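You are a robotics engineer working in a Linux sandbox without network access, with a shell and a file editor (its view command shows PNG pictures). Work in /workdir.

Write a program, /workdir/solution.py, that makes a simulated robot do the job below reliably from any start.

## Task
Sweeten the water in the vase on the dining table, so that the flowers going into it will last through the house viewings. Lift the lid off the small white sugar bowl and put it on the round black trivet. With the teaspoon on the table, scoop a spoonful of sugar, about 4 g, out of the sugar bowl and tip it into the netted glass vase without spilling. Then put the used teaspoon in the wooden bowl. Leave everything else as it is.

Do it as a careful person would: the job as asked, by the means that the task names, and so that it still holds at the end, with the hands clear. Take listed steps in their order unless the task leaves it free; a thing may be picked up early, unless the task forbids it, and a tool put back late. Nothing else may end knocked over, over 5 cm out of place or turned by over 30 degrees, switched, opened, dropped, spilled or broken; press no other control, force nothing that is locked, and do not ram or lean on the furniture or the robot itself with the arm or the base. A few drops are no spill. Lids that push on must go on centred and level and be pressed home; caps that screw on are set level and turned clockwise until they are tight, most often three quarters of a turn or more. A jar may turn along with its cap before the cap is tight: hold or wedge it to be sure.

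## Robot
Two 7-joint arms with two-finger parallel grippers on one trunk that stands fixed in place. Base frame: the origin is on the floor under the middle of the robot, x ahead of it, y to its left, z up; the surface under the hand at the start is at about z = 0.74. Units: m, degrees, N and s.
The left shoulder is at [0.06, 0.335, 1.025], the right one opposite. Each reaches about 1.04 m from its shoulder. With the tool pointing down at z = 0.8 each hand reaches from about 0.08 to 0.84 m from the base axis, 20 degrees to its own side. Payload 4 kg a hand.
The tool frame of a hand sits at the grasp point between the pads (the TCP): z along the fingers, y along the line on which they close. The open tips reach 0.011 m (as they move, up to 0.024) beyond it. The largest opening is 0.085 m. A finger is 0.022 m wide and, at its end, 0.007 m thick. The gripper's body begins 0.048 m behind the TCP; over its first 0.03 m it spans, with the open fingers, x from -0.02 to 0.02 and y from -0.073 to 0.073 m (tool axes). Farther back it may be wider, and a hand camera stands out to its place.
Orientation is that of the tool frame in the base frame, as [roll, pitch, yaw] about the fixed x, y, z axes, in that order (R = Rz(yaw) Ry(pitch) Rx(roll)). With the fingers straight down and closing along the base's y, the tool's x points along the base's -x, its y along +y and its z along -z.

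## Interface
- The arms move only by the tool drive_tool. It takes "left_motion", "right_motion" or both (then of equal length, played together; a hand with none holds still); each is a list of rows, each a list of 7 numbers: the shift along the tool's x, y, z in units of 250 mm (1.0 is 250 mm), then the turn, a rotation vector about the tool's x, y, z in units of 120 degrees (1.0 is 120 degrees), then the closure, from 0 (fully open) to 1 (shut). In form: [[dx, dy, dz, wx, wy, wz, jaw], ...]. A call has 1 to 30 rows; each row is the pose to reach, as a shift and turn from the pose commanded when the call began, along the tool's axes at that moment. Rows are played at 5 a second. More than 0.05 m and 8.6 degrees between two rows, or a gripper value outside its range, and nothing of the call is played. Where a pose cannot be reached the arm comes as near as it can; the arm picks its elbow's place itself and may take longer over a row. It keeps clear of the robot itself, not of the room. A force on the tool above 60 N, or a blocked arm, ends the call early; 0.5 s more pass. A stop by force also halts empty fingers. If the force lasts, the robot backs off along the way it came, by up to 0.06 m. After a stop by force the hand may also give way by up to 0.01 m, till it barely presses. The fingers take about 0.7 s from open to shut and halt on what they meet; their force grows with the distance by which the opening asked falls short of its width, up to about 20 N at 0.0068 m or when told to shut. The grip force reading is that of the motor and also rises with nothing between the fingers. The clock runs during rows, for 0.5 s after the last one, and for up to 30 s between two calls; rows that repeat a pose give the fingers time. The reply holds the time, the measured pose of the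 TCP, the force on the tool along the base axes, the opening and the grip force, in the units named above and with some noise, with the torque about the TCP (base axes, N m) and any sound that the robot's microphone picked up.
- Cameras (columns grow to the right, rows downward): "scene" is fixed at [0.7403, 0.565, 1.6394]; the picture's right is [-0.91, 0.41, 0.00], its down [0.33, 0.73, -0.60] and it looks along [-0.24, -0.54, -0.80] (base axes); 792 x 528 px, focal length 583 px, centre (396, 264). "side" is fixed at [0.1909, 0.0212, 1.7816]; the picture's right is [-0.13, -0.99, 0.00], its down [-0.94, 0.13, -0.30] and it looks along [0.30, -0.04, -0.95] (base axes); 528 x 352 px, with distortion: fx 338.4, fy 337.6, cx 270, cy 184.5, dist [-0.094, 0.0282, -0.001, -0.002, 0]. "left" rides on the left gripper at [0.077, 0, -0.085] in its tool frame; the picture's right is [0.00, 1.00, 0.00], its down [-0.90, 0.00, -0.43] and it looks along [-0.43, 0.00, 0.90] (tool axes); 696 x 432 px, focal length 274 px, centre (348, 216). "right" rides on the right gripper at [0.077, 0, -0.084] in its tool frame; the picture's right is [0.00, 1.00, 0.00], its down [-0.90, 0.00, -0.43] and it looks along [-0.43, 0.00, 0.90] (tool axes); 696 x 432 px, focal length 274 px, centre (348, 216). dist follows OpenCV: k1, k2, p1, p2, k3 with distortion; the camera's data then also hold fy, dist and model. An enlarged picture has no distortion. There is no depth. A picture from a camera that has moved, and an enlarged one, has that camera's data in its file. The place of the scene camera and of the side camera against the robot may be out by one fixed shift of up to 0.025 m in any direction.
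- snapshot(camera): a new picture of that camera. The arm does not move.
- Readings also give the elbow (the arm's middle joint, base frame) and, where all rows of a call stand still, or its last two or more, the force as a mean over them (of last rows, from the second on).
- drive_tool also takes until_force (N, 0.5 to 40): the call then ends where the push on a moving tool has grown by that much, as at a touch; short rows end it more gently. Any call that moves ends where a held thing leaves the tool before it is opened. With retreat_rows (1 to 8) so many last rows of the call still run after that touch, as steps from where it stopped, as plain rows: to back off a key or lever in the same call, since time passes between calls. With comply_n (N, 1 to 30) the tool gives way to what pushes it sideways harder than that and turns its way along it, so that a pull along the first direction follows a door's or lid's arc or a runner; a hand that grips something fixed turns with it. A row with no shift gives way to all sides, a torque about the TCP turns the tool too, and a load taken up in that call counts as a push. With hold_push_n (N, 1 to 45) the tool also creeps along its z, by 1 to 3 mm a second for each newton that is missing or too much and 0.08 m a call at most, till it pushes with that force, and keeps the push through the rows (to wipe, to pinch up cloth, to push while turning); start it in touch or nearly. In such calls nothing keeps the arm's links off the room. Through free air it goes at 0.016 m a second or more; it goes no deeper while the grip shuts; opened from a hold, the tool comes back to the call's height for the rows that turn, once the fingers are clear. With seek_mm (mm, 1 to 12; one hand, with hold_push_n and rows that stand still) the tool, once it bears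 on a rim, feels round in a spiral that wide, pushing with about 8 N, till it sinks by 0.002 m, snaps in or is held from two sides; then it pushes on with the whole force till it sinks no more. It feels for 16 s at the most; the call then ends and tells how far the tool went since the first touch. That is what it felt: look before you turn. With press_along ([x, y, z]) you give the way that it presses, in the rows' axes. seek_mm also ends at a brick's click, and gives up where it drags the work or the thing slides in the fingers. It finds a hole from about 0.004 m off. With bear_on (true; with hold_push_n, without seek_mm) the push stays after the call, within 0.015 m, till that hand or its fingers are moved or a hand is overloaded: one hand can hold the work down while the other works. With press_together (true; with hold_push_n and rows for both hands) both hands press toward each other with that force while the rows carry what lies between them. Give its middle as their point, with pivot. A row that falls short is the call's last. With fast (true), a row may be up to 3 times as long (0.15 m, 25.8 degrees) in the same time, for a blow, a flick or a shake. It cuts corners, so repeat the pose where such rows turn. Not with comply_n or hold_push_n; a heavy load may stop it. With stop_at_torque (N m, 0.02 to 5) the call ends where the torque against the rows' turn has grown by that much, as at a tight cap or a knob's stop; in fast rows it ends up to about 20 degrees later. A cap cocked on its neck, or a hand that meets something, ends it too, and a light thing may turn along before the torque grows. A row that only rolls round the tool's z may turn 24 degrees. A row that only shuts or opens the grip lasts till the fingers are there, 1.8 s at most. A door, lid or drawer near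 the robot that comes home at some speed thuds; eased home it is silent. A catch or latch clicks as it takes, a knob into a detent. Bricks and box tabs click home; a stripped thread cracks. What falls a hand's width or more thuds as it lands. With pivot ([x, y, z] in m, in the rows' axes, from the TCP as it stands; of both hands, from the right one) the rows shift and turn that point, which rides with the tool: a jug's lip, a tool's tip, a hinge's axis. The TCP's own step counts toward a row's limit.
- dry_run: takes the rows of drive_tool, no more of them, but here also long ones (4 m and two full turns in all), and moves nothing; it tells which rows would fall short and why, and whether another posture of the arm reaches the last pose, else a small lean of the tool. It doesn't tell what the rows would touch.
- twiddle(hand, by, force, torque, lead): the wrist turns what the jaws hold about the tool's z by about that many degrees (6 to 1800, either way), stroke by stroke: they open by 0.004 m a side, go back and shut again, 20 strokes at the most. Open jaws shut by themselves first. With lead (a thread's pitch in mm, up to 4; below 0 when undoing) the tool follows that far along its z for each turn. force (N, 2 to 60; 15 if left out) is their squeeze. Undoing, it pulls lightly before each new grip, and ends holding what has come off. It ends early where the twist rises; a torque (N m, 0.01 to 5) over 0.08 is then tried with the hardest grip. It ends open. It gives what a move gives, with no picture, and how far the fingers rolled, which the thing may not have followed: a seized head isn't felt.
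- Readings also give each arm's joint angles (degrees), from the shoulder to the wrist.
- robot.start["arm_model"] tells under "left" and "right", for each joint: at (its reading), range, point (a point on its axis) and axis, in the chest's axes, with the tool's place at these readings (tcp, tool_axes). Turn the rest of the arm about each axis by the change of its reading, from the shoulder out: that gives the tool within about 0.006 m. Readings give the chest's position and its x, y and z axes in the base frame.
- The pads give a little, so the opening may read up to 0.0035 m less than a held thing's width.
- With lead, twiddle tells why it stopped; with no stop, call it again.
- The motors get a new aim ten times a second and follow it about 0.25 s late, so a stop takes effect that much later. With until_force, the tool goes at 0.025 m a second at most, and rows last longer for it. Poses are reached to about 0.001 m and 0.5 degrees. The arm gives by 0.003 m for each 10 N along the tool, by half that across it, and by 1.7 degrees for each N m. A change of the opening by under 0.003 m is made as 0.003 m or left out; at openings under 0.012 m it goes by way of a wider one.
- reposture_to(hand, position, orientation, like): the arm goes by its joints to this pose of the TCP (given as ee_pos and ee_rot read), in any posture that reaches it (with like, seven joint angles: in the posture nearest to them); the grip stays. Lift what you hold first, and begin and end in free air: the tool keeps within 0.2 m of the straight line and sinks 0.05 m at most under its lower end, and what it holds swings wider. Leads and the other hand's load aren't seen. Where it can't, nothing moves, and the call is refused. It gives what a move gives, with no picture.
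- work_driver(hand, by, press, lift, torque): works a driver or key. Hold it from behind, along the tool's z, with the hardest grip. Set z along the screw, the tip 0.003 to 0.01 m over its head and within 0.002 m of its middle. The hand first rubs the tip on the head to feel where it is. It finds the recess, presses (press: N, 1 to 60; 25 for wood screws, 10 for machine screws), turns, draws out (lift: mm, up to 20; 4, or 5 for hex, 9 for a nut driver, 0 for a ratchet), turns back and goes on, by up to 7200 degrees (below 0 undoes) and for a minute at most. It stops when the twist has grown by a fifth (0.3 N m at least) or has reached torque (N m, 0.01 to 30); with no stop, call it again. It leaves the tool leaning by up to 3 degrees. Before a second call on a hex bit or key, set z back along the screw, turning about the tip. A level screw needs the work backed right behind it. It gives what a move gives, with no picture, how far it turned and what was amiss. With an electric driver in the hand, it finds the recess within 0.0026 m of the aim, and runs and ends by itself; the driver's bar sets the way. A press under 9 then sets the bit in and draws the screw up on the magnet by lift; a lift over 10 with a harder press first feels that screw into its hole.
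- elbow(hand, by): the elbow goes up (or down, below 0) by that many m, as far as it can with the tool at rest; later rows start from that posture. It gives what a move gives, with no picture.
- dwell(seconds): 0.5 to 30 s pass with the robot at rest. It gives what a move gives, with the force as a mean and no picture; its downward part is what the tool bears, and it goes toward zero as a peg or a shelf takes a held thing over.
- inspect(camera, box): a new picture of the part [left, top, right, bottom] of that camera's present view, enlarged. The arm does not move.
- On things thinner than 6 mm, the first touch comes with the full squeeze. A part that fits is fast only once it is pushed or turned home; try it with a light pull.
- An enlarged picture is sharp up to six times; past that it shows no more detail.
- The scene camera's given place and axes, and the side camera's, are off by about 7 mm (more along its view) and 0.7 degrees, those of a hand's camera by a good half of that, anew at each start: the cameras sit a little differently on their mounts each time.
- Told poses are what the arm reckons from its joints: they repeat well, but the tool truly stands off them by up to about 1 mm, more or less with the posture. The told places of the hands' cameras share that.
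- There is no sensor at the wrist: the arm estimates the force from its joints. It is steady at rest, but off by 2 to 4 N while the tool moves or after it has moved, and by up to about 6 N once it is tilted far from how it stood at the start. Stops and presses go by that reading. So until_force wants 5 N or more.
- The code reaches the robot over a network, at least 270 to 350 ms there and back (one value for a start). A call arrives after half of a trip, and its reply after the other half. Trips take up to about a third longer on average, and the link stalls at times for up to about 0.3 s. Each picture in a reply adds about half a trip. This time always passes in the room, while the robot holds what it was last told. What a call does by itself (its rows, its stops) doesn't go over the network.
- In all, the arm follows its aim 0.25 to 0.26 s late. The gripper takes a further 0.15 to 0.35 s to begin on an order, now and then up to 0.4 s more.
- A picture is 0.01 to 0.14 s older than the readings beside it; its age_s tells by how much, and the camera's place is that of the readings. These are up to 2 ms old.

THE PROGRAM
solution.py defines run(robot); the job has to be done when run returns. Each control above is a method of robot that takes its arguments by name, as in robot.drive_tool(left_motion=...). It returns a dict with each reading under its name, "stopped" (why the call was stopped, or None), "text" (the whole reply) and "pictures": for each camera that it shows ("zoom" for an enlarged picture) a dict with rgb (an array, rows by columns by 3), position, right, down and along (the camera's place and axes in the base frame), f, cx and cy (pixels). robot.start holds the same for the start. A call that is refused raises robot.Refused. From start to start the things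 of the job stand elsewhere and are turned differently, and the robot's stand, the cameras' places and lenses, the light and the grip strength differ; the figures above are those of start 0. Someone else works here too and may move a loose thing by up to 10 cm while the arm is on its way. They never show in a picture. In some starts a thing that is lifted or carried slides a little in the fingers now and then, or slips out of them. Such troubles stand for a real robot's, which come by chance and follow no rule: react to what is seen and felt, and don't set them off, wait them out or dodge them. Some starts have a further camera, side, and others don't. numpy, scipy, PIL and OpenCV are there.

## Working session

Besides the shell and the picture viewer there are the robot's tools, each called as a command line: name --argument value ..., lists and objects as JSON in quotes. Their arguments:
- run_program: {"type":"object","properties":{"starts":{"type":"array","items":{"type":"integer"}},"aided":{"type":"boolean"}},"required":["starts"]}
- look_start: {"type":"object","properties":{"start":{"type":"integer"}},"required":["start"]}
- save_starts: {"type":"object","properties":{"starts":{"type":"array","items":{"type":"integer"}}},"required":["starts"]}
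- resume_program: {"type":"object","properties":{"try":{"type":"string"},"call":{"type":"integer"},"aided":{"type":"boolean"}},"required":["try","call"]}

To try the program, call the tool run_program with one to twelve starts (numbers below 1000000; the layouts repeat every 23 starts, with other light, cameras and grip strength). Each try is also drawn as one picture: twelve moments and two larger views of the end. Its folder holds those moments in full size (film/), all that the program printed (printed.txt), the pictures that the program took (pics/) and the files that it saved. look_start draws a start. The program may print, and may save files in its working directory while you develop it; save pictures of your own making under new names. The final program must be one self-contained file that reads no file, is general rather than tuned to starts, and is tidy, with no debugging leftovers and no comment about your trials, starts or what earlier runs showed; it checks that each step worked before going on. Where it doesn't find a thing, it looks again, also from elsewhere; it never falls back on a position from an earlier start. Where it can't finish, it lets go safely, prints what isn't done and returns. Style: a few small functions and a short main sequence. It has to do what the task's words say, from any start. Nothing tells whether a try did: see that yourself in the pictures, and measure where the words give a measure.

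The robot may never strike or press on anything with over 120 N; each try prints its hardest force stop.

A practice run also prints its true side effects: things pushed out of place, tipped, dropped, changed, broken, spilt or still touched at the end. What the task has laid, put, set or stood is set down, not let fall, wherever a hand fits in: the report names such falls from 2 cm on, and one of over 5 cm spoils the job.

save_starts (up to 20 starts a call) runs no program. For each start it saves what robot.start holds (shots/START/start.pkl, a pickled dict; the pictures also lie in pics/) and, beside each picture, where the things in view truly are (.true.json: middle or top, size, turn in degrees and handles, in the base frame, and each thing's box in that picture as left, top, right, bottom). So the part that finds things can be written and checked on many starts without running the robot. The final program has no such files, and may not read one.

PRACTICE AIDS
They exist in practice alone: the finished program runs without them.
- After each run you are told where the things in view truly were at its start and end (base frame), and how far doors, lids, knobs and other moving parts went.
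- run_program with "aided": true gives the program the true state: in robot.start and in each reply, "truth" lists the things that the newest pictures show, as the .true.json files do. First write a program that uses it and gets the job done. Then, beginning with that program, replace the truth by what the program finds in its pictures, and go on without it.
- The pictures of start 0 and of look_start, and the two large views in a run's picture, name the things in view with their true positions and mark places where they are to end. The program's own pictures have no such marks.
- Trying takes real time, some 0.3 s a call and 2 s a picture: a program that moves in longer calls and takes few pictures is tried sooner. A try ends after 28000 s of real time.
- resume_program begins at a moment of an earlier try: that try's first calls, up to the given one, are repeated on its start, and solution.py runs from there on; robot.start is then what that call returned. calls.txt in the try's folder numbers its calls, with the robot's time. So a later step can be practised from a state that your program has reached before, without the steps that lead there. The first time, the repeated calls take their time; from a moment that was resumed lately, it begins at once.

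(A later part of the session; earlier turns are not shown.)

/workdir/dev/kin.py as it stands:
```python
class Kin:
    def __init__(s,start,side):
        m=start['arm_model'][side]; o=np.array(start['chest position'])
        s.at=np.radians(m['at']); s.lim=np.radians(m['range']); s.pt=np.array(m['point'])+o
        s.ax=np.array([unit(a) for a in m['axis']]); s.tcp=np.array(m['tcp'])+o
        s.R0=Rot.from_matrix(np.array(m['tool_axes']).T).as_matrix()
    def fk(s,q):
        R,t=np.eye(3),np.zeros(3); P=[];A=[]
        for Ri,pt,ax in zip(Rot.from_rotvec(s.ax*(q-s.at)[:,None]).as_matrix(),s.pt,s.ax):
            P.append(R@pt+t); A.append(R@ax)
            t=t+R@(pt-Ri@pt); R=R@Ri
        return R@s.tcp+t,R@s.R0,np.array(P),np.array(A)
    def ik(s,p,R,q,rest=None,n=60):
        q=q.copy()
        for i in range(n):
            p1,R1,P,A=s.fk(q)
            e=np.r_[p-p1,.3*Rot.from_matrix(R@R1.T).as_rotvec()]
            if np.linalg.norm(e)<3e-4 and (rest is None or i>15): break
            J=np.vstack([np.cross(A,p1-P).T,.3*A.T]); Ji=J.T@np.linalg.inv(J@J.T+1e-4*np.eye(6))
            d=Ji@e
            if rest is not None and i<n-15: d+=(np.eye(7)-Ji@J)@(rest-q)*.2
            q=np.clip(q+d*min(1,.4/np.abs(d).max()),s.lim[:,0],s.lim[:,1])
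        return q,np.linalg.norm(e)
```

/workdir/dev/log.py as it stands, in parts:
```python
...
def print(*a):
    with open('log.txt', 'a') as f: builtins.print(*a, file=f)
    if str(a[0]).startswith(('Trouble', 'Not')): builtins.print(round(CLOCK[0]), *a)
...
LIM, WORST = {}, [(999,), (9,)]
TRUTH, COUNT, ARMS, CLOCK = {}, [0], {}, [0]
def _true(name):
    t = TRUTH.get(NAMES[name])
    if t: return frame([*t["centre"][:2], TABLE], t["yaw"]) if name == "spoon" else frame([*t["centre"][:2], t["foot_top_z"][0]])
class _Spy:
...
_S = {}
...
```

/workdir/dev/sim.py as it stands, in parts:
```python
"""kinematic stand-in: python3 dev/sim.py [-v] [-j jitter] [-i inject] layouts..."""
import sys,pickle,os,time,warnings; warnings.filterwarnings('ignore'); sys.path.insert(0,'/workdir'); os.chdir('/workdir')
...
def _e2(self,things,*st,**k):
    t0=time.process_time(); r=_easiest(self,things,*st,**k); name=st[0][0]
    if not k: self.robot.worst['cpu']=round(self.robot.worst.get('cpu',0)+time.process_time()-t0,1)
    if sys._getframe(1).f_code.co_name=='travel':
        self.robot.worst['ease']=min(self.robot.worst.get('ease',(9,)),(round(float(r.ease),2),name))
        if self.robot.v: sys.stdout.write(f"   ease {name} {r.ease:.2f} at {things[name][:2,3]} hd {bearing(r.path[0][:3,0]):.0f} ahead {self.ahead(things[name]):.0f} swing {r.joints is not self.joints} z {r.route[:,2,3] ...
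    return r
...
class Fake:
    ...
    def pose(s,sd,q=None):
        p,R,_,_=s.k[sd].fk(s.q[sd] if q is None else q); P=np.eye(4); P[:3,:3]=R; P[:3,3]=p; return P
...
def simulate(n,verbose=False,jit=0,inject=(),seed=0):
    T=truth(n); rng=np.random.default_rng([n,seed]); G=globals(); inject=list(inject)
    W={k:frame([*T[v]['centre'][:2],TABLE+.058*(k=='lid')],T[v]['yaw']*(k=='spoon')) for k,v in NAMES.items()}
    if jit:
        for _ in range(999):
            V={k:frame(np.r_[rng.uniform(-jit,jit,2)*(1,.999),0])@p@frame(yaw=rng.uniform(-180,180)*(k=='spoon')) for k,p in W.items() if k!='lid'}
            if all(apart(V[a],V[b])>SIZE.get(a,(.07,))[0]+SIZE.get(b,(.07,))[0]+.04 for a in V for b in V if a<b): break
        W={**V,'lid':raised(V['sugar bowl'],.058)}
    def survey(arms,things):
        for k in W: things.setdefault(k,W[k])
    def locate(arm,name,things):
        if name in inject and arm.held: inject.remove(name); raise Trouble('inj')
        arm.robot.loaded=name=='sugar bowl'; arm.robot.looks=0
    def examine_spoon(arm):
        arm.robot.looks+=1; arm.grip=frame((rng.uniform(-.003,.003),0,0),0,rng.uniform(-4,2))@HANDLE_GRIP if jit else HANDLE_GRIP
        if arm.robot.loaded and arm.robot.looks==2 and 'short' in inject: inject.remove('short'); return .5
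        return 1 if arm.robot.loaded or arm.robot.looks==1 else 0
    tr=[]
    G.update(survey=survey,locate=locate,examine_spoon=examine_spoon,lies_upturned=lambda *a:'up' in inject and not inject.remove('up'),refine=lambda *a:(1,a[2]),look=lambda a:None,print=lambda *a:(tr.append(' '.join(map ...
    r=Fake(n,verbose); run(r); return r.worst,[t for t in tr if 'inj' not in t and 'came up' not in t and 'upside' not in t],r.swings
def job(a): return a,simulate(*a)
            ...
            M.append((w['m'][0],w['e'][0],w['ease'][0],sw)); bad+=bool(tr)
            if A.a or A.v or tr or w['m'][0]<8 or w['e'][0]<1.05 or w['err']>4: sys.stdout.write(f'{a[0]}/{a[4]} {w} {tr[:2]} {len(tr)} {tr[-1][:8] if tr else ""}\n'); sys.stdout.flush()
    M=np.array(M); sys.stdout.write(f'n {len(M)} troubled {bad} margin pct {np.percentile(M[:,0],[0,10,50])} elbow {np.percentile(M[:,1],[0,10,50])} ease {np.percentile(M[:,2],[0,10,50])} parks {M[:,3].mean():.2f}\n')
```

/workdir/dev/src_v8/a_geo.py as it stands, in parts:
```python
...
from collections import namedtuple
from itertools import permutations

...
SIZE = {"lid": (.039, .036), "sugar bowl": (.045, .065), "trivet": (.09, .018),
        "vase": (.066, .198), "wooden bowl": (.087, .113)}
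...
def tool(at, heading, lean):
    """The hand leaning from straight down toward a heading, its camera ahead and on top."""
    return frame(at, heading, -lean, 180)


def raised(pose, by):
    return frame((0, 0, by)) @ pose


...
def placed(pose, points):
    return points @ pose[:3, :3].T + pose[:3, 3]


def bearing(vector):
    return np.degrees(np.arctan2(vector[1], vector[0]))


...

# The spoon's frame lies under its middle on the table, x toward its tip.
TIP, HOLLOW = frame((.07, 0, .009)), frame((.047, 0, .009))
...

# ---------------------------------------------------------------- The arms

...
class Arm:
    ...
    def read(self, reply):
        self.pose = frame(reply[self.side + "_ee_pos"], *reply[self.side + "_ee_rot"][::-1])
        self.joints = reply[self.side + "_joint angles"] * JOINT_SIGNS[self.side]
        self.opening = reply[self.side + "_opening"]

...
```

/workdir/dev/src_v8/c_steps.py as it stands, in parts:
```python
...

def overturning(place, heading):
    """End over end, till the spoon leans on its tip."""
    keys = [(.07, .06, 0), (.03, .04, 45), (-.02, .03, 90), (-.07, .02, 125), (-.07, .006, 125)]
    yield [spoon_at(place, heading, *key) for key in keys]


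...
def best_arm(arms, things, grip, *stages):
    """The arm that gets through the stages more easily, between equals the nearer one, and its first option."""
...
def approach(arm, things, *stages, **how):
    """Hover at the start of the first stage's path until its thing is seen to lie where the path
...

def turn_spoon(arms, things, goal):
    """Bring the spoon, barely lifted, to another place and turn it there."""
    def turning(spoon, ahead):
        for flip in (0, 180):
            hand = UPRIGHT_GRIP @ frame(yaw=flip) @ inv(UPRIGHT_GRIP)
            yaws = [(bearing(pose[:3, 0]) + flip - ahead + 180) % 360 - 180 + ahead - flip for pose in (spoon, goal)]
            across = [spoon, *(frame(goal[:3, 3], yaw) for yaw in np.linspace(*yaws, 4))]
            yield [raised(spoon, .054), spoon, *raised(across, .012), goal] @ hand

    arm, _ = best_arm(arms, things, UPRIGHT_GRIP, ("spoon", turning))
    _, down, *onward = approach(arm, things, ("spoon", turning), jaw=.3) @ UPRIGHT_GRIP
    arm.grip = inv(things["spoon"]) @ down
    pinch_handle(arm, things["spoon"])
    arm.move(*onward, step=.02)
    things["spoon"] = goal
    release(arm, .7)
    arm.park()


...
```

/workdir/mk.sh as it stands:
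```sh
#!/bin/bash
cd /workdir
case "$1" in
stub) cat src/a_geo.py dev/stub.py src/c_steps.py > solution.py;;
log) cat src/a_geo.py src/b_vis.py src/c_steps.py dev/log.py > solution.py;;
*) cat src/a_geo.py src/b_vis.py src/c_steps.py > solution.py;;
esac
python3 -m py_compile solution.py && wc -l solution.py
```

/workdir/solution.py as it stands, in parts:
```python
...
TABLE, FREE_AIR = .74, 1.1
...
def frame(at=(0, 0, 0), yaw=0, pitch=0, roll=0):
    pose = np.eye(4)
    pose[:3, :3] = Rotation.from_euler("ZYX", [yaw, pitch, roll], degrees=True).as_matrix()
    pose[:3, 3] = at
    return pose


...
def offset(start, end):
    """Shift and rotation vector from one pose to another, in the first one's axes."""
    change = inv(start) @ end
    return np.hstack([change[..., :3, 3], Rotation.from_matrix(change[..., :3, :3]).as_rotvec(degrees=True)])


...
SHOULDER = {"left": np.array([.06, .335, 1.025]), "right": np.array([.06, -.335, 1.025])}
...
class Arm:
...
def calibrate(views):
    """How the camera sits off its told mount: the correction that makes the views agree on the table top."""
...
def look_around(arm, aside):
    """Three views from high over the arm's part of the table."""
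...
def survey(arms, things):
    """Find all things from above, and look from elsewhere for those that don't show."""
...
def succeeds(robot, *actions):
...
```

View /workdir/runs/060_start232/film.png

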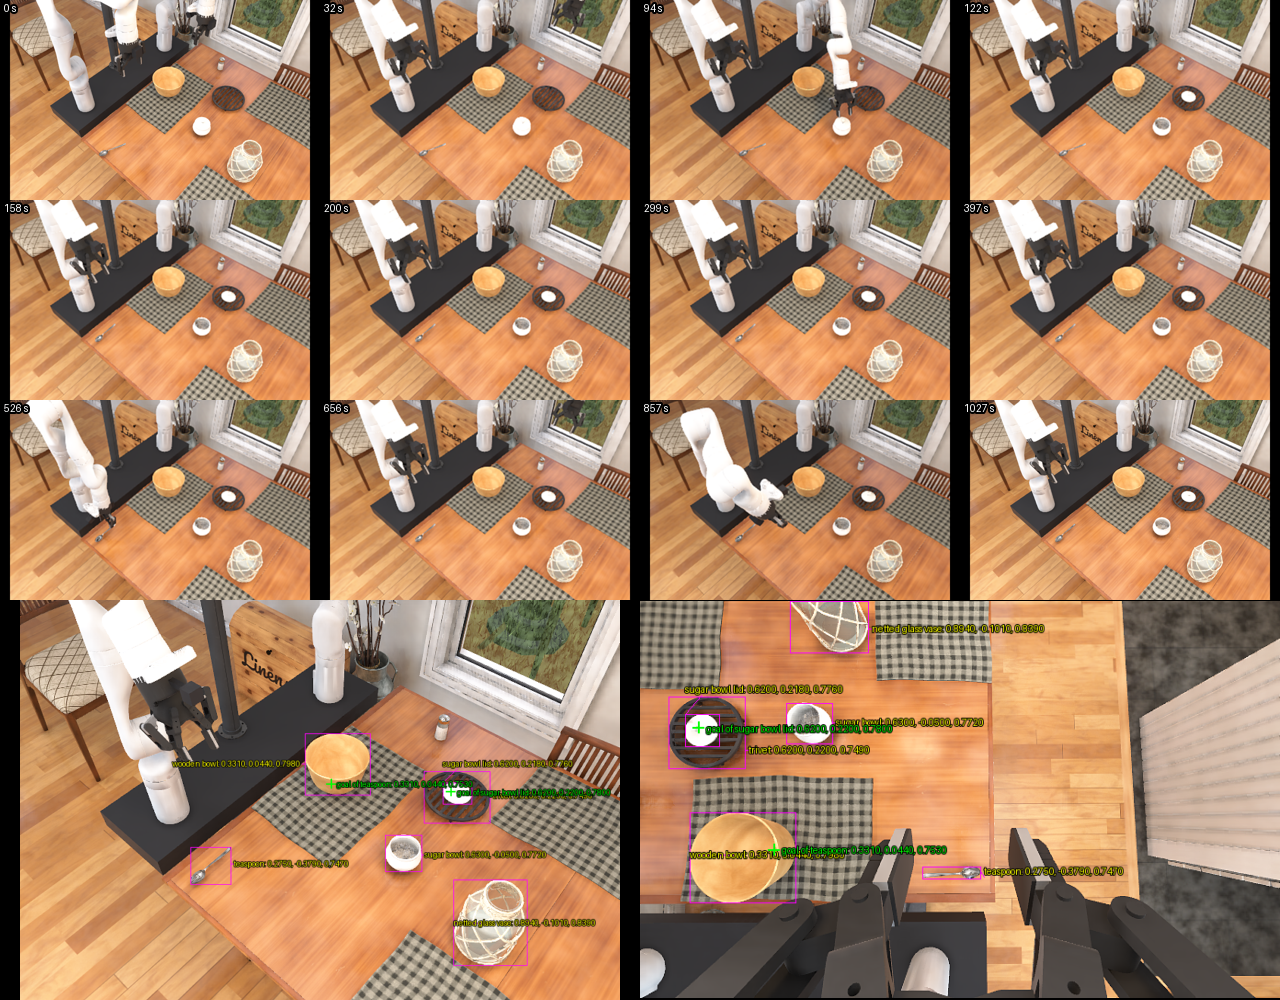

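```bash
cd /workdir; ./mk.sh log; cat >> solution.py <<'E'

# resume helper: print the replies' texts of moves that fall short
_mv = Arm.move
def _mv2(self, *poses, **k):
    r0 = self.robot
    class T:
        def __getattr__(s, n):
            def c(**kw):
                r = getattr(r0, n)(**kw); _S["text"] = r["text"]; return r
            return c
    self.robot = T()
    try: _mv(self, *poses, **k)
    except Trouble as e:
        print("Trouble detail:", np.round(poses[-1][:3, 3], 3).tolist(), offset(self.pose, poses[-1]) * np.repeat([1000, 1], 3), self.joints, _S["text"][:700]); COUNT.append(1)
        if len(COUNT) > 2: raise SystemExit
        raise
    finally: self.robot = r0
Arm.move = _mv2
def run(robot):
    for sd in ("left", "right"): LIM[sd] = np.array([(-175,175),(-126,126),(-175,175),(2,145),(-175,175),(-117,117),(-175,175)])
    robot = _Spy(robot); robot._r.start.setdefault("pictures", {})
    for sd in SHOULDER: robot._r.start["pictures"].setdefault(sd, {"rgb": np.zeros(1)})
    arms, things = [Arm(robot, side) for side in SHOULDER], {}
    views = []
    for arm in arms:
        views += look_around(arm, 0); arm.correction = calibrate(views[-3:])
    things["lid"] = frame((.62, .22, TABLE + .018)); things["sugar bowl"] = frame((.63, -.05, TABLE))
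    survey(arms, things)
    succeeds(robot, (sweeten, arms, things))
E
python3 -m py_compile solution.py
```

```text
873 solution.py
```

resume_program --try "runs/060_start232" --call 47 --aided true

```text
start 232: the program ran to its end; ended at 374 s after 68 calls; force stops 0; side effects: none; picture: runs/061_start232/film.png
truly, at the start (base frame, m): sugar bowl lid middle [0.63, -0.05, 0.816], turned -90.0 degrees; trivet middle [0.62, 0.22, 0.749], turned -90.0 degrees; teaspoon middle [0.373, -0.421, 0.747], turned -110.0 degrees; sugar bowl middle [0.63, -0.05, 0.772], turned -90.0 degrees; netted glass vase middle [0.894, -0.101, 0.839], turned 21.0 degrees; wooden bowl middle [0.331, 0.044, 0.798], turned 141.0 degrees; checked place mat middle [0.361, 0.034, 0.741], its own corners [[0.213, 0.261, 0.742], [0.214, -0.181, 0.742], [0.506, -0.188, 0.742], [0.505, 0.254, 0.742]], 100% lying open; salt shaker middle [0.45, 0.4, 0.784], turned -90.0 degrees
truly, at the end (base frame, m): sugar bowl lid middle [0.62, 0.218, 0.776], turned -58.0 degrees; trivet middle [0.62, 0.22, 0.749], turned -90.0 degrees; teaspoon middle [0.275, -0.379, 0.747], turned -86.0 degrees; sugar bowl middle [0.63, -0.05, 0.772], turned -90.0 degrees; netted glass vase middle [0.894, -0.101, 0.839], turned 21.0 degrees; wooden bowl middle [0.331, 0.044, 0.798], turned 141.0 degrees; checked place mat middle [0.361, 0.034, 0.741], its own corners [[0.213, 0.261, 0.742], [0.214, -0.181, 0.742], [0.506, -0.188, 0.742], [0.505, 0.254, 0.742]], 100% lying open
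373 Trouble detail: [0.271, -0.329, 0.773] [-0.4  2.1 34.2  0.5  0.  -0.2] [-51.   56.   86.1 144.9 -71.   60.7 173.3] time: 373.4
left_ee_pos: [0.3795, 0.4017, 1.2497]
left_ee_rot: [-179.7, -29.9, -0.1]
left_ft_force: [-0.1, 2.2, -1.7]
left_torque: [-0.39, -0.12, -0.09]
left_opening: 0.0851
left_finger_force: 0.1
left_joint angles: [-21.3, -16.8, 1.3, 90.1, -10.7, 78.8, 22.1]
left_elbow: [-0.0549, 0.2911, 1.4278]
right_ee_pos: [0.2738, -0.329, 0.8072]
right_ee_rot: [179.5, 0.0, -85.7]
right_ft_force: [-0.8, -2.5, -0.1]
right_torque: [0.43, -0.23, -0.21]
right_opening: 0.0
right_finger_force: 31.5
right_joint angles: [-51.0, 56.0, -86.1, 144.9, 71.0, 60.7, -173.3]
right_elbow: [0.2681, -0.605, 1.2661]
right hand out of reach, approached as far as the arm can: row 1 (row 1: joint 4, 7 at its end (1 is at the 
373 Trouble: the arm fell short of its aim
```

```bash
cd /workdir; ./mk.sh >/dev/null
python3 - <<'E'
p='dev/sim.py'; s=open(p).read()
s=s.replace('''    if jit:
        for _ in range(999):
            V={k''','''    MOVE=float(os.environ.get('MOVE',0)); AT=os.environ.get('AT')
    if AT: W['spoon']=frame([*eval(AT)[:2],TABLE],eval(AT)[2])
    if MOVE:
        sb=W['sugar bowl'][:2,3]
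        for _ in range(999):
            a=rng.uniform(0,2*np.pi); P=frame(np.r_[MOVE*rng.uniform(.7,1)*np.array([np.cos(a),np.sin(a)]),0])@W['spoon']@frame(yaw=rng.uniform(-35,35))
            ends=placed(P,np.array([[-.07,0,0],[0,0,0],[.07,0,0]]))[:,:2]
            if (ends[:,0]>sb[0]-.41).all() and (ends[:,1]>sb[1]-.42).all() and all(norm(ends-W[k][:2,3],axis=1).min()>SIZE[k][0]+.03 for k in SIZE): break
        W['spoon']=P
    if jit:
        for _ in range(999):
            V={k''')
s=s.replace("r=Fake(n,verbose); run(r); return","r=Fake(n,verbose); r.worst['at']=(*W['spoon'][:2,3].round(3).tolist(),round(bearing(W['spoon'][:3,0]))); run(r); return")
s=s.replace("    tr=[]\n","    class TR(list):\n        def append(s,x):\n            list.append(s,x)\n            if len(s)>2+len(inject)+int(os.environ.get('TRIES',0)): raise KeyboardInterrupt\n    tr=TR()\n")
s=s.replace("; run(r); return r.worst","\n    try: run(r)\n    except KeyboardInterrupt: tr.insert(0,'STUCK')\n    return r.worst")
open(p,'w').write(s)
E
AT="(.275,-.379,-86)" timeout 500 python3 dev/sim.py -v 2 2>&1 | cut -c1-200 | tail -40
```

```text
r [-42  51  64 145 -81  45 175] [  2  30   0 146   1   5  86] pinch_handle<turn_spoon<reach_for_spoon<take_spoon<sweeten
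r [-46  54  72 145 -78  52 175] [  2  28   0 147   1   7  87] pinch_handle<turn_spoon<reach_for_spoon<take_spoon<sweeten
r [-55  71  89 145 -79  74 175] [ -5  27   0 147   0   7  81] pinch_handle<turn_spoon<reach_for_spoon<take_spoon<sweeten
r [-54  72  86 145 -81  73 175] [ -5  30   0 147   0   5  80] pinch_handle<turn_spoon<reach_for_spoon<take_spoon<sweeten
r [-54  72  86 145 -81  73 175] [ -5  30   0 147   0   5  80] close_on<pinch_handle<turn_spoon<reach_for_spoon<take_spoon<sweeten
r [-31  82  87  80 -82  89  60] [ 2 50  0 81  0 48 13] turn_spoon<reach_for_spoon<take_spoon<sweeten
r [-32  86  90  77 -86  91 -27] [ -1  53   0  78   0  49 -72] turn_spoon<reach_for_spoon<take_spoon<sweeten
r [-32  86  90  77 -86  91 -27] [ -1  53   0  78   0  49 -72] release<turn_spoon<reach_for_spoon<take_spoon<sweeten
r [-32  82  93  75 -83  95 -28] [ -1  48   0  77   0  55 -72] release<turn_spoon<reach_for_spoon<take_spoon<sweeten
r [-21  56  91  40 -67 116 -47] [ -1  39   0  41   0 100 -72] swing<park<turn_spoon<reach_for_spoon<take_spoon<sweeten
r [-22 -17  -1  90  11  79 -23] [-22 -17   0  90  11  79 -22] swing<park<turn_spoon<reach_for_spoon<take_spoon<sweeten
   ease spoon 0.86 at [ 0.64 -0.32] hd 71 ahead 1 swing False z [1.25 1.25 1.03 0.86 0.81] hds [0, 31, 71] cpu 0.6
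r [ -26   63   -9   81   68   78 -146] [ -30   63    0   82   63   72 -143] travel<approach<reach_for_spoon<take_spoon<sweeten
r [ -28   64   -9   80   67   80 -146] [ -33   64    0   80   61   74 -143] pinch_handle<take_spoon<sweeten
r [ -28   68   -9   79   68   79 -148] [ -33   67    0   79   61   73 -146] pinch_handle<take_spoon<sweeten
r [ -29   69   -9   78   68   78 -149] [ -33   69    0   78   62   72 -146] pinch_handle<take_spoon<sweeten
r [ -28   68   -9   79   68   79 -148] [ -33   67    0   79   61   73 -146] pinch_handle<take_spoon<sweeten
r [ -26   67   -8   80   69   77 -148] [ -30   67    0   81 -116  -71   34] pinch_handle<take_spoon<sweeten
r [ -26   68   -8   80   69   76 -149] [ -30   68    0   80 -116  -71   33] pinch_handle<take_spoon<sweeten
r [ -26   68   -8   80   69   76 -149] [ -30   68    0   80 -116  -71   33] close_on<pinch_handle<take_spoon<sweeten
r [ -26   65   -8   81   69   77 -147] [ -30   64    0   81 -117  -72   36] take_spoon<sweeten
   ease sugar bowl 0.89 at [ 0.63 -0.05] hd 87 ahead 27 swing False z [0.79 0.91 0.91 0.91 0.91] hds [71, 80, 87] cpu 0.5
r [  14   44  -14   78   51   65 -108] [   7   44    0   77   41   59 -102] travel<approach<scoop<sweeten
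r [ 23  44 -22  73  39  66 -96] [ 12  43   0  73  22  61 -85] scoop<sweeten
r [  -9   60    3   83   65   66 -139] [  -7   60    0   83 -112  -68   40] scoop<sweeten
r [ -13   59    5   83   66   71 -139] [  -9   59    0   83 -110  -74   40] scoop<sweeten
r [ -13   59    5   83   66   71 -139] [  -9   59    0   83 -110  -74   40] scoop<sweeten
   ease vase 1.00 at [ 0.89 -0.1 ] hd 36 ahead 16 swing False z [0.86 1.   1.   1.   0.99] hds [87, 61, 36] cpu 0.4
r [  -3   42    4   92  111   33 -135] [  0  42   0  92 -68 -35  47] travel<approach<pour<sweeten
r [-9 64  0 51 80 70  1] [-8 64  0 51 80 70  1] pour<sweeten
r [  -5   43    7   92  111   32 -136] [  0  42   0  92 -68 -35  47] pour<sweeten
   ease wooden bowl 1.00 at [0.33 0.04] hd 114 ahead 54 swing False z [0.99 1.01 1.01 1.01 0.95] hds [36, 82, 114] cpu 0.1
r [ 29  21   7 104  24  53 -93] [ 35  21   0 104  27  54 -96] travel<approach<put_away
r [  27   33   10  112   29   35 -103] [  35   32    0  112   37   38 -110] put_away
r [  27   33   10  112   29   35 -103] [  35   32    0  112   37   38 -110] release<put_away
r [ 28  27   8 109  27  43 -99] [  35   27    0  109   31   45 -102] release<put_away
r [ 29  21   7 104  24  53 -94] [ 35  21   0 104  27  54 -96] put_away
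r [ 30  13   6  85  21  78 -83] [ 35  14   0  85  22  78 -84] swing<park<put_away
r [-22 -17  -1  90  11  79 -23] [-22 -17   0  90  11  79 -22] swing<park<put_away
n 1 troubled 0 margin pct [0. 0. 0.] elbow [1.06 1.06 1.06] ease [-0.25 -0.25 -0.25] parks 5.00
```

```bash
cd /workdir; MOVE=.1 timeout 570 python3 dev/sim.py -n 2 2>&1 | cut -c1-330
```

```text
4/0 {'at': (0.738, -0.626, 155), 'cpu': 14.9, 'ease': (-2.51, 'spoon'), 'm': (33, 4, 'move_lid'), 'e': (1.31, 'move_lid'), 'err': 0} ['STUCK', 'Trouble: out of reach: spoon'] 4 Trouble:
21/0 {'at': (0.781, -0.234, 120), 'err': 0, 'cpu': 12.8, 'ease': (-2.43, 'spoon'), 'm': (38, 6, 'travel<approach<move_lid'), 'e': (1.31, 'move_lid')} ['STUCK', 'Trouble: out of reach: spoon'] 4 Trouble:
4/1 {'at': (0.743, -0.561, 90), 'cpu': 6.6, 'ease': (-0.81, 'spoon'), 'm': (0, 4, 'travel<approach<turn_spoon'), 'e': (1.06, 'pinch_handle<turn_spoon<reach_for_spoon'), 'err': 7} [] 0 
8/1 {'at': (0.714, -0.123, -120), 'cpu': 6.3, 'ease': (-0.36, 'spoon'), 'm': (0, 4, 'travel<approach<turn_spoon'), 'e': (1.11, 'pinch_handle<turn_spoon<reach_for_spoon'), 'err': 4} [] 0 
17/1 {'at': (0.743, -0.303, 153), 'err': 0, 'cpu': 7.3, 'ease': (-0.01, 'spoon'), 'm': (5, 4, 'pinch_handle<turn_spoon<reach_for_spoon'), 'e': (1.09, 'pinch_handle<turn_spoon<reach_for_spoon')} [] 0 
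n 46 troubled 2 margin pct [ 0.  11.5 25. ] elbow [1.06 1.13 1.17] ease [-2.51 -0.44  0.68] parks 5.46
```

```bash
cd /workdir; python3 - <<'E'
p='src/a_geo.py'; s=open(p).read()
old=s[s.index("# The spoon's frame lies under its middle"):s.index("# ---------------------------------------------------------------- The arms")]
new='''def handle_grip(lean, heading=0):
    """The tool's pose in the spoon's frame, with the lowest part of the shut pads just over the table."""
    return tool((-.025 - .004 * lean / 60, 0, .0006), heading, lean) @ frame((.011 if lean else 0, 0, -.0238))


# The spoon's frame lies under its middle on the table, x toward its tip.
TIP, HOLLOW = frame((.07, 0, .009)), frame((.047, 0, .009))
# The tool's pose in the frames of the lid and of the spoon.
KNOB_GRIP, HANDLE_GRIP = tool((0, 0, .032), 0, 30) @ frame((0, 0, -.017)), handle_grip(60)


'''
s=s.replace(old,new).replace("from itertools import permutations","from functools import partial\nfrom itertools import permutations")
open(p,'w').write(s)
p='src/c_steps.py'; s=open(p).read()
s=s.replace('''def overturning(place, heading):''','''def turning(goal, lean, spoon, ahead):
    """The tool's own path, facing either way, that brings the spoon to a goal, barely lifted, and turns it there."""
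    for flip in (0, 180):
        yaws = [(bearing(pose[:3, 0]) + flip - ahead + 180) % 360 - 180 + ahead - flip for pose in (spoon, goal)]
        across = [spoon, *(frame(goal[:3, 3], yaw) for yaw in np.linspace(*yaws, 4))]
        path = [spoon, *raised(across, .012), goal] @ handle_grip(lean, flip)
        yield np.array([path[0] @ frame((0, 0, -.054 - lean / 1000)), *path])


def overturning(place, heading):''')
old=s[s.index('def turn_spoon(arms, things, goal):'):s.index('    arm.grip = inv(things["spoon"]) @ down')]
new='''def turn_spoon(arms, things, goal):
    """Lay the spoon anew. The hand leans only where the spoon is too near or too far for an upright one."""
    stages = [("spoon", partial(turning, goal, lean)) for lean in (0, 25, 45)]
    found = [(stage, *best_arm(arms, things, np.eye(4), stage)) for stage in stages]
    stage, arm, _ = max(found, key=lambda one: min(one[2].ease, .3))
    _, down, *onward = approach(arm, things, stage, jaw=.3)
'''
s=s.replace(old,new)
open(p,'w').write(s)
p='dev/sim.py'; s=open(p).read()
s=s.replace("    if sys._getframe(1).f_code.co_name=='travel':\n","    if sys._getframe(1).f_code.co_name=='travel':\n        if isinstance(st[0][1],partial): self.robot.worst.setdefault('turn',[]).append((st[0][1].args[1],round(float(r.ease),2)))\n")
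s=s.replace("if A.a or A.v or tr or","if A.a or A.v or tr or any(t[0] or t[1]<.3 for t in w.get('turn',())) or")
open(p,'w').write(s)
E
grep -n UPRIGHT src/* dev/log.py dev/inject*; ./mk.sh; awk 'length>120' solution.py
for at in "(.275,-.379,-86) 2" "(.738,-.626,155) 4" "(.781,-.234,120) 21" "(.743,-.561,90) 4" "(.714,-.123,-120) 8" "(.743,-.303,153) 17"; do set -- $at; AT="$1" python3 dev/sim.py -a $2 2>&1 | head -1 | cut -c1-330 & [ $(jobs -r | wc -l) -ge 2 ] && wait -n; done; wait
```

```text
dev/inject_mat.py:9:    arm = arms[1]; arm.grip = UPRIGHT_GRIP
dev/inject_mat.py:20:    arm.grip = UPRIGHT_GRIP; arm.travel(things, ("spoon", from_above)); locate2(arm, name)
dev/inject_turn2.py:4:    things["x"] = 1; c = things["sugar bowl"][:3, 3]; arm = arms[1]; arm.grip = UPRIGHT_GRIP
809 solution.py
2/0 {'at': (0.275, -0.379, -86), 'err': 0, 'cpu': 7.4, 'ease': (0.27, 'spoon'), 'm': (8, 4, 'turn_spoon<reach_for_spoon<take_spoon'), 'e': (1.18, 'scoop<sweeten'), 'turn': [(45, 0.27)]} [] 0 
4/0 {'at': (0.738, -0.626, 155), 'cpu': 8.2, 'ease': (0.73, 'sugar bowl'), 'm': (25, 6, 'travel<approach<pour'), 'e': (1.16, 'pinch_handle<take_spoon<sweeten'), 'err': 0, 'turn': [(25, 1.0)]} [] 0 
4/0 {'at': (0.743, -0.561, 90), 'cpu': 8.0, 'ease': (0.73, 'sugar bowl'), 'm': (25, 6, 'travel<approach<pour'), 'e': (1.15, 'pinch_handle<turn_spoon<reach_for_spoon'), 'err': 0, 'turn': [(25, 0.74)]} [] 0 
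21/0 {'at': (0.781, -0.234, 120), 'err': 0, 'cpu': 8.6, 'ease': (0.73, 'spoon'), 'm': (27, 6, 'release<turn_spoon<reach_for_spoon'), 'e': (1.14, 'pinch_handle<turn_spoon<reach_for_spoon'), 'turn': [(25, 0.73)]} [] 0 
8/0 {'at': (0.714, -0.123, -120), 'cpu': 8.1, 'ease': (0.44, 'spoon'), 'm': (25, 5, 'scoop<sweeten'), 'e': (1.18, 'turn_spoon<reach_for_spoon<take_spoon'), 'err': 0, 'turn': [(25, 0.44)]} [] 0 
17/0 {'at': (0.743, -0.303, 153), 'err': 0, 'cpu': 8.6, 'ease': (0.5, 'spoon'), 'm': (19, 6, 'release<turn_spoon<reach_for_spoon'), 'e': (1.13, 'turn_spoon<reach_for_spoon<take_spoon'), 'turn': [(25, 0.5)]} [] 0 
```

```bash
cd /workdir
cat > dev/resume_lid_done.py <<'E'

# resume with the lid already on the trivet
def run(robot):
    for sd in ("left", "right"): LIM[sd] = np.array([(-175,175),(-126,126),(-175,175),(2,145),(-175,175),(-117,117),(-175,175)])
    robot = _Spy(robot); robot._r.start.setdefault("pictures", {})
    for sd in SHOULDER: robot._r.start["pictures"].setdefault(sd, {"rgb": np.zeros(1)})
    arms, things = [Arm(robot, side) for side in SHOULDER], {}
    views = []
    for arm in arms:
        views += look_around(arm, 0); arm.correction = calibrate(views[-3:])
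    things["sugar bowl"] = frame(_true("sugar bowl")[:3, 3]); things["lid"] = frame(_true("lid")[:3, 3])
    for _ in range(3):
        if succeeds(robot, *[(let_go, arm, things) for arm in arms], (survey, arms, things), (sweeten, arms, things), (put_away, arms, things)): break
    print("end", CLOCK[0], WORST)
E
./mk.sh log; cat dev/resume_lid_done.py >> solution.py; python3 -m py_compile solution.py
(MOVE=.1 nohup python3 dev/sim.py -n 8 -s 2 > sweep.txt 2>&1 &)
```

```text
881 solution.py
```

resume_program --try "runs/060_start232" --call 47 --aided true

```text
start 232: the program ran to its end; ended at 468 s after 111 calls; force stops 0; side effects: none; picture: runs/062_start232/film.png
truly, at the start (base frame, m): sugar bowl lid middle [0.63, -0.05, 0.816], turned -90.0 degrees; trivet middle [0.62, 0.22, 0.749], turned -90.0 degrees; teaspoon middle [0.373, -0.421, 0.747], turned -110.0 degrees; sugar bowl middle [0.63, -0.05, 0.772], turned -90.0 degrees; netted glass vase middle [0.894, -0.101, 0.839], turned 21.0 degrees; wooden bowl middle [0.331, 0.044, 0.798], turned 141.0 degrees; checked place mat middle [0.361, 0.034, 0.741], its own corners [[0.213, 0.261, 0.742], [0.214, -0.181, 0.742], [0.506, -0.188, 0.742], [0.505, 0.254, 0.742]], 100% lying open; salt shaker middle [0.45, 0.4, 0.784], turned -90.0 degrees
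truly, at the end (base frame, m): sugar bowl lid middle [0.62, 0.218, 0.776], turned -58.0 degrees; trivet middle [0.62, 0.22, 0.749], turned -90.0 degrees; teaspoon middle [0.338, 0.03, 0.789], turned 115.0 degrees; sugar bowl middle [0.63, -0.05, 0.772], turned -90.0 degrees; netted glass vase middle [0.894, -0.101, 0.839], turned 21.0 degrees; wooden bowl middle [0.331, 0.044, 0.798], turned 141.0 degrees
```

```bash
cd /workdir; cat runs/062_start232/log.txt | cut -c1-170 | tail -28; grep turn_spoon runs/062_start232/joints.txt | cut -c1-110; cat sweep.txt | cut -c1-330
```

```text
  seek vase z0.740 0.86 [0.892, -0.106] 0 err 5
  seek wooden bowl z0.740 0.40 [0.328, 0.048] 0 err 5
  seek wooden bowl z0.740 0.40 [0.328, 0.048] 0 err 5
  seek wooden bowl z0.740 0.28 [0.914, -0.066] 0 err 593
  seek spoon z0.740 1.81 [0.276, -0.382] -90 err 3
  seek spoon z0.740 0.90 [0.558, 0.228] -96 err 670
  seek spoon z0.740 1.81 [0.276, -0.382] -90 err 3
  seek wooden bowl z0.740 0.49 [0.334, 0.044] 0 err 3
  seek wooden bowl z0.740 0.30 [1.212, 0.974] 0 err 1281
  seek wooden bowl z0.740 0.43 [0.336, 0.042] 0 err 5
 339 right spoon 1.68/1.87 [0.275, -0.381] hd -90 ease 0.34 err [2.5 0.  0.4]
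  turned to [0.642, -0.318] 72
 380 right spoon 1.70/1.82 [0.635, -0.291] hd 72 ease 0.86 err [ 0.1 -0.2  0.4]
 384 right spoon 1.65/1.82 [0.635, -0.291] hd 75 ease 0.86 err [ 0.2 -0.2  0.3]
  side? spoon 1.83 0
  side? upturned spoon 1.74 0
 401   held 1.10 slid -1.0 dip 0.1 fill 0.26 open 7.9 [ 1.  -0.1 -1. ] -1.0
 406 right sugar bowl 0.94/0.99 [0.63, -0.052] hd 86 ease 0.92 err [-0.3 -2.1  0. ]
 406   held 0.90 slid -0.5 dip -0.0 fill 0.15 open 7.9 [ 1.7  0.2 -1.2] -0.2
 421   held 0.71 slid -0.1 dip -0.2 fill 1.00 open 7.9 [ 0.7 -0.  -0.7] 0.0
 430 right vase 0.66/0.61 [0.892, -0.103] hd 34 ease 1.0 err [-2.2 -2.3  0. ]
 430   held 0.85 slid -0.4 dip -0.3 fill 1.00 open 7.9 [ 0.8  0.5 -1.1] -0.2
 443   held 0.90 slid -0.4 dip 0.9 fill 0.28 open 7.9 [0.4 0.5 0.1] -1.3
 450 right wooden bowl 0.53/0.45 [0.331, 0.044] hd 114 ease 1.0 err [0.2 0.1 0. ]
 450   held 1.09 slid -0.1 dip 0.1 fill 0.20 open 7.9 [ 1.6 -0.6 -0.8] 0.4
 460 right wooden bowl 0.60/0.51 [0.331, 0.045] hd 114 ease 1.0 err [0.4 0.8 0. ]
  laid fit 1.04 [ 6.4 -2.5 -2.9  0.  -1.  -2.1]
end 467.7 [(7, 'right', 4, 348), (1.0789, 'right', 362)]
 336 r [  50    8    3  105  153 -104  -36] [ 52   9   0 104 -26 104 145] swing<travel<approach<turn_spoon<rea
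 339 r [ 52  38   0 126 149 -58 -12] [ 52  39   0 125 -31  59 168] travel<approach<turn_spoon<reach_for_spoon<
 342 r [ 52  42  -3 134 140 -47  -6] [ 51  42   0 134 -41  49 175] pinch_handle<turn_spoon<reach_for_spoon<tak
 343 r [ 53  48  -4 134 136 -41  -1] [  51   48    0  134  -45   44 -178] pinch_handle<turn_spoon<reach_for_sp
 346 r [ 53  49  -5 134 135 -40   0] [  50   49    0  134  -46   43 -177] pinch_handle<turn_spoon<reach_for_sp
 347 r [ 53  48  -4 134 136 -42  -1] [  51   48    0  133  -45   44 -179] pinch_handle<turn_spoon<reach_for_sp
 348 r [ 51  48  -7 138 132 -38   0] [ 47  48   0 137 129 -42   5] pinch_handle<turn_spoon<reach_for_spoon<tak
 350 r [ 52  50  -8 138 130 -36   3] [ 47  50   0 137 127 -41   7] pinch_handle<turn_spoon<reach_for_spoon<tak
 351 r [ 52  50  -8 138 130 -36   3] [ 47  50   0 137 127 -41   8] close_on<pinch_handle<turn_spoon<reach_for_
 359 r [ 11  48   3 128  26 -42  -6] [ 14  48   0 128  25 -40  -3] turn_spoon<reach_for_spoon<take_spoon<sweet
 362 r [-53  83  70  82 -34  49 -75] [ -22   60    0   83   55   59 -137] turn_spoon<reach_for_spoon<take_spoo
 364 r [-53  83  70  82 -34  49 -75] [ -22   60    0   83   55   59 -137] release<turn_spoon<reach_for_spoon<t
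 365 r [-54  79  72  82 -31  52 -73] [ -22   55    0   84   52   62 -132] release<turn_spoon<reach_for_spoon<t
 368 r [-51  58  84  62 -19  79 -64] [ -22   35    0   64   45   89 -102] swing<park<turn_spoon<reach_for_spoo
 373 r [-22 -17  -2  90  11  79 -23] [-23 -17   0  90  11  79 -22] swing<park<turn_spoon<reach_for_spoon<take_
3/2 {'at': (0.465, -0.138, -132), 'cpu': 10.5, 'ease': (0.1, 'spoon'), 'm': (18, 4, 'travel<approach<turn_spoon'), 'e': (1.12, 'turn_spoon<reach_for_spoon<take_spoon'), 'err': 0, 'turn': [(25, 0.1)]} [] 0 
2/3 {'at': (0.322, -0.353, -107), 'err': 0, 'cpu': 9.0, 'ease': (0.21, 'spoon'), 'm': (7, 6, 'travel<approach<turn_spoon'), 'e': (1.11, 'turn_spoon<reach_for_spoon<take_spoon'), 'turn': [(45, 0.21)]} [] 0 
3/3 {'at': (0.469, -0.141, -123), 'cpu': 7.9, 'ease': (0.24, 'spoon'), 'm': (21, 4, 'travel<approach<turn_spoon'), 'e': (1.11, 'turn_spoon<reach_for_spoon<take_spoon'), 'err': 0, 'turn': [(25, 0.24)]} [] 0 
14/3 {'at': (0.352, -0.323, -38), 'cpu': 8.0, 'ease': (0.27, 'spoon'), 'm': (11, 7, 'close_on<pinch_handle<turn_spoon'), 'e': (1.09, 'turn_spoon<reach_for_spoon<take_spoon'), 'err': 0, 'turn': [(25, 0.27)]} [] 0 
2/4 {'at': (0.353, -0.351, -85), 'err': 0, 'cpu': 6.9, 'ease': (0.37, 'spoon'), 'm': (14, 4, 'pinch_handle<turn_spoon<reach_for_spoon'), 'e': (1.1, 'release<turn_spoon<reach_for_spoon'), 'turn': [(25, 0.37)]} [] 0 
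6/4 {'at': (0.438, -0.229, -51), 'err': 0, 'cpu': 9.0, 'ease': (0.12, 'spoon'), 'm': (20, 4, 'scoop<sweeten'), 'e': (1.14, 'close_on<pinch_handle<take_spoon'), 'turn': [(0, 0.12)]} [] 0 
11/4 {'at': (0.67, -0.356, -7), 'cpu': 12.8, 'ease': (0.12, 'spoon'), 'm': (25, 6, 'travel<approach<pour'), 'e': (1.16, 'pinch_handle<take_spoon<sweeten'), 'err': 0, 'turn': [(0, 0.12)]} [] 0 
0/5 {'at': (0.351, -0.199, 9), 'err': 0, 'cpu': 11.4, 'ease': (0.22, 'spoon'), 'm': (6, 4, 'pinch_handle<turn_spoon<reach_for_spoon'), 'e': (1.13, 'pinch_handle<take_spoon<sweeten'), 'turn': [(0, 0.22)]} [] 0 
6/5 {'at': (0.402, -0.235, -31), 'err': 0, 'cpu': 10.5, 'ease': (0.25, 'spoon'), 'm': (16, 4, 'pinch_handle<turn_spoon<reach_for_spoon'), 'e': (1.14, 'close_on<pinch_handle<take_spoon'), 'turn': [(0, 0.25)]} [] 0 
15/5 {'at': (0.764, -0.225, -102), 'cpu': 7.4, 'ease': (0.65, 'spoon'), 'm': (27, 7, 'pinch_handle<take_spoon<sweeten'), 'e': (1.11, 'pinch_handle<turn_spoon<reach_for_spoon'), 'err': 0, 'turn': [(25, 0.65)]} [] 0 
8/6 {'at': (0.757, -0.201, -79), 'cpu': 7.1, 'ease': (0.09, 'spoon'), 'm': (25, 5, 'scoop<sweeten'), 'e': (1.09, 'pinch_handle<turn_spoon<reach_for_spoon'), 'err': 0, 'turn': [(45, 0.09)]} [] 0 
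11/6 {'at': (0.621, -0.329, -6), 'cpu': 9.5, 'ease': (-0.03, 'spoon'), 'm': (25, 4, 'pinch_handle<turn_spoon<reach_for_spoon'), 'e': (1.15, 'turn_spoon<reach_for_spoon<take_spoon'), 'err': 0, 'turn': [(25, -0.03)]} [] 0 
17/6 {'at': (0.752, -0.328, 156), 'err': 0, 'cpu': 7.7, 'ease': (0.52, 'spoon'), 'm': (19, 6, 'release<turn_spoon<reach_for_spoon'), 'e': (1.14, 'release<turn_spoon<reach_for_spoon'), 'turn': [(25, 0.52)]} [] 0 
4/7 {'at': (0.715, -0.555, 130), 'cpu': 7.5, 'ease': (0.73, 'sugar bowl'), 'm': (25, 6, 'travel<approach<pour'), 'e': (1.16, 'pinch_handle<take_spoon<sweeten'), 'err': 0, 'turn': [(25, 1.0)]} [] 0 
8/7 {'at': (0.726, -0.142, -124), 'cpu': 8.7, 'ease': (0.17, 'spoon'), 'm': (25, 5, 'scoop<sweeten'), 'e': (1.18, 'turn_spoon<reach_for_spoon<take_spoon'), 'err': 0, 'turn': [(25, 0.17)]} [] 0 
13/7 {'at': (0.317, -0.503, 38), 'cpu': 15.4, 'ease': (0.47, 'spoon'), 'm': (18, 4, 'pinch_handle<turn_spoon<reach_for_spoon'), 'e': (1.16, 'pinch_handle<take_spoon<sweeten'), 'err': 0, 'turn': [(25, 0.47)]} [] 0 
3/8 {'at': (0.484, -0.08, -99), 'cpu': 6.7, 'ease': (-0.38, 'spoon'), 'm': (22, 6, 'release<turn_spoon<reach_for_spoon'), 'e': (1.02, 'release<turn_spoon<reach_for_spoon'), 'err': 0, 'turn': [(45, -0.38)]} [] 0 
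8/8 {'at': (0.706, -0.14, -133), 'cpu': 7.3, 'ease': (0.63, 'spoon'), 'm': (25, 5, 'scoop<sweeten'), 'e': (1.17, 'turn_spoon<reach_for_spoon<take_spoon'), 'err': 0, 'turn': [(25, 0.63)]} [] 0 
14/8 {'at': (0.336, -0.377, -39), 'cpu': 8.1, 'ease': (0.1, 'spoon'), 'm': (6, 7, 'pinch_handle<turn_spoon<reach_for_spoon'), 'e': (1.09, 'turn_spoon<reach_for_spoon<take_spoon'), 'err': 0, 'turn': [(25, 0.1)]} [] 0 
15/8 {'at': (0.763, -0.242, -120), 'cpu': 8.3, 'ease': (0.75, 'spoon'), 'm': (27, 7, 'pinch_handle<take_spoon<sweeten'), 'e': (1.12, 'pinch_handle<turn_spoon<reach_for_spoon'), 'err': 0, 'turn': [(25, 0.75)]} [] 0 
0/9 {'at': (0.354, -0.338, -23), 'err': 0, 'cpu': 13.2, 'ease': (0.06, 'spoon'), 'm': (2, 4, 'pinch_handle<turn_spoon<reach_for_spoon'), 'e': (1.13, 'pinch_handle<take_spoon<sweeten'), 'turn': [(0, 0.06)]} [] 0 
```

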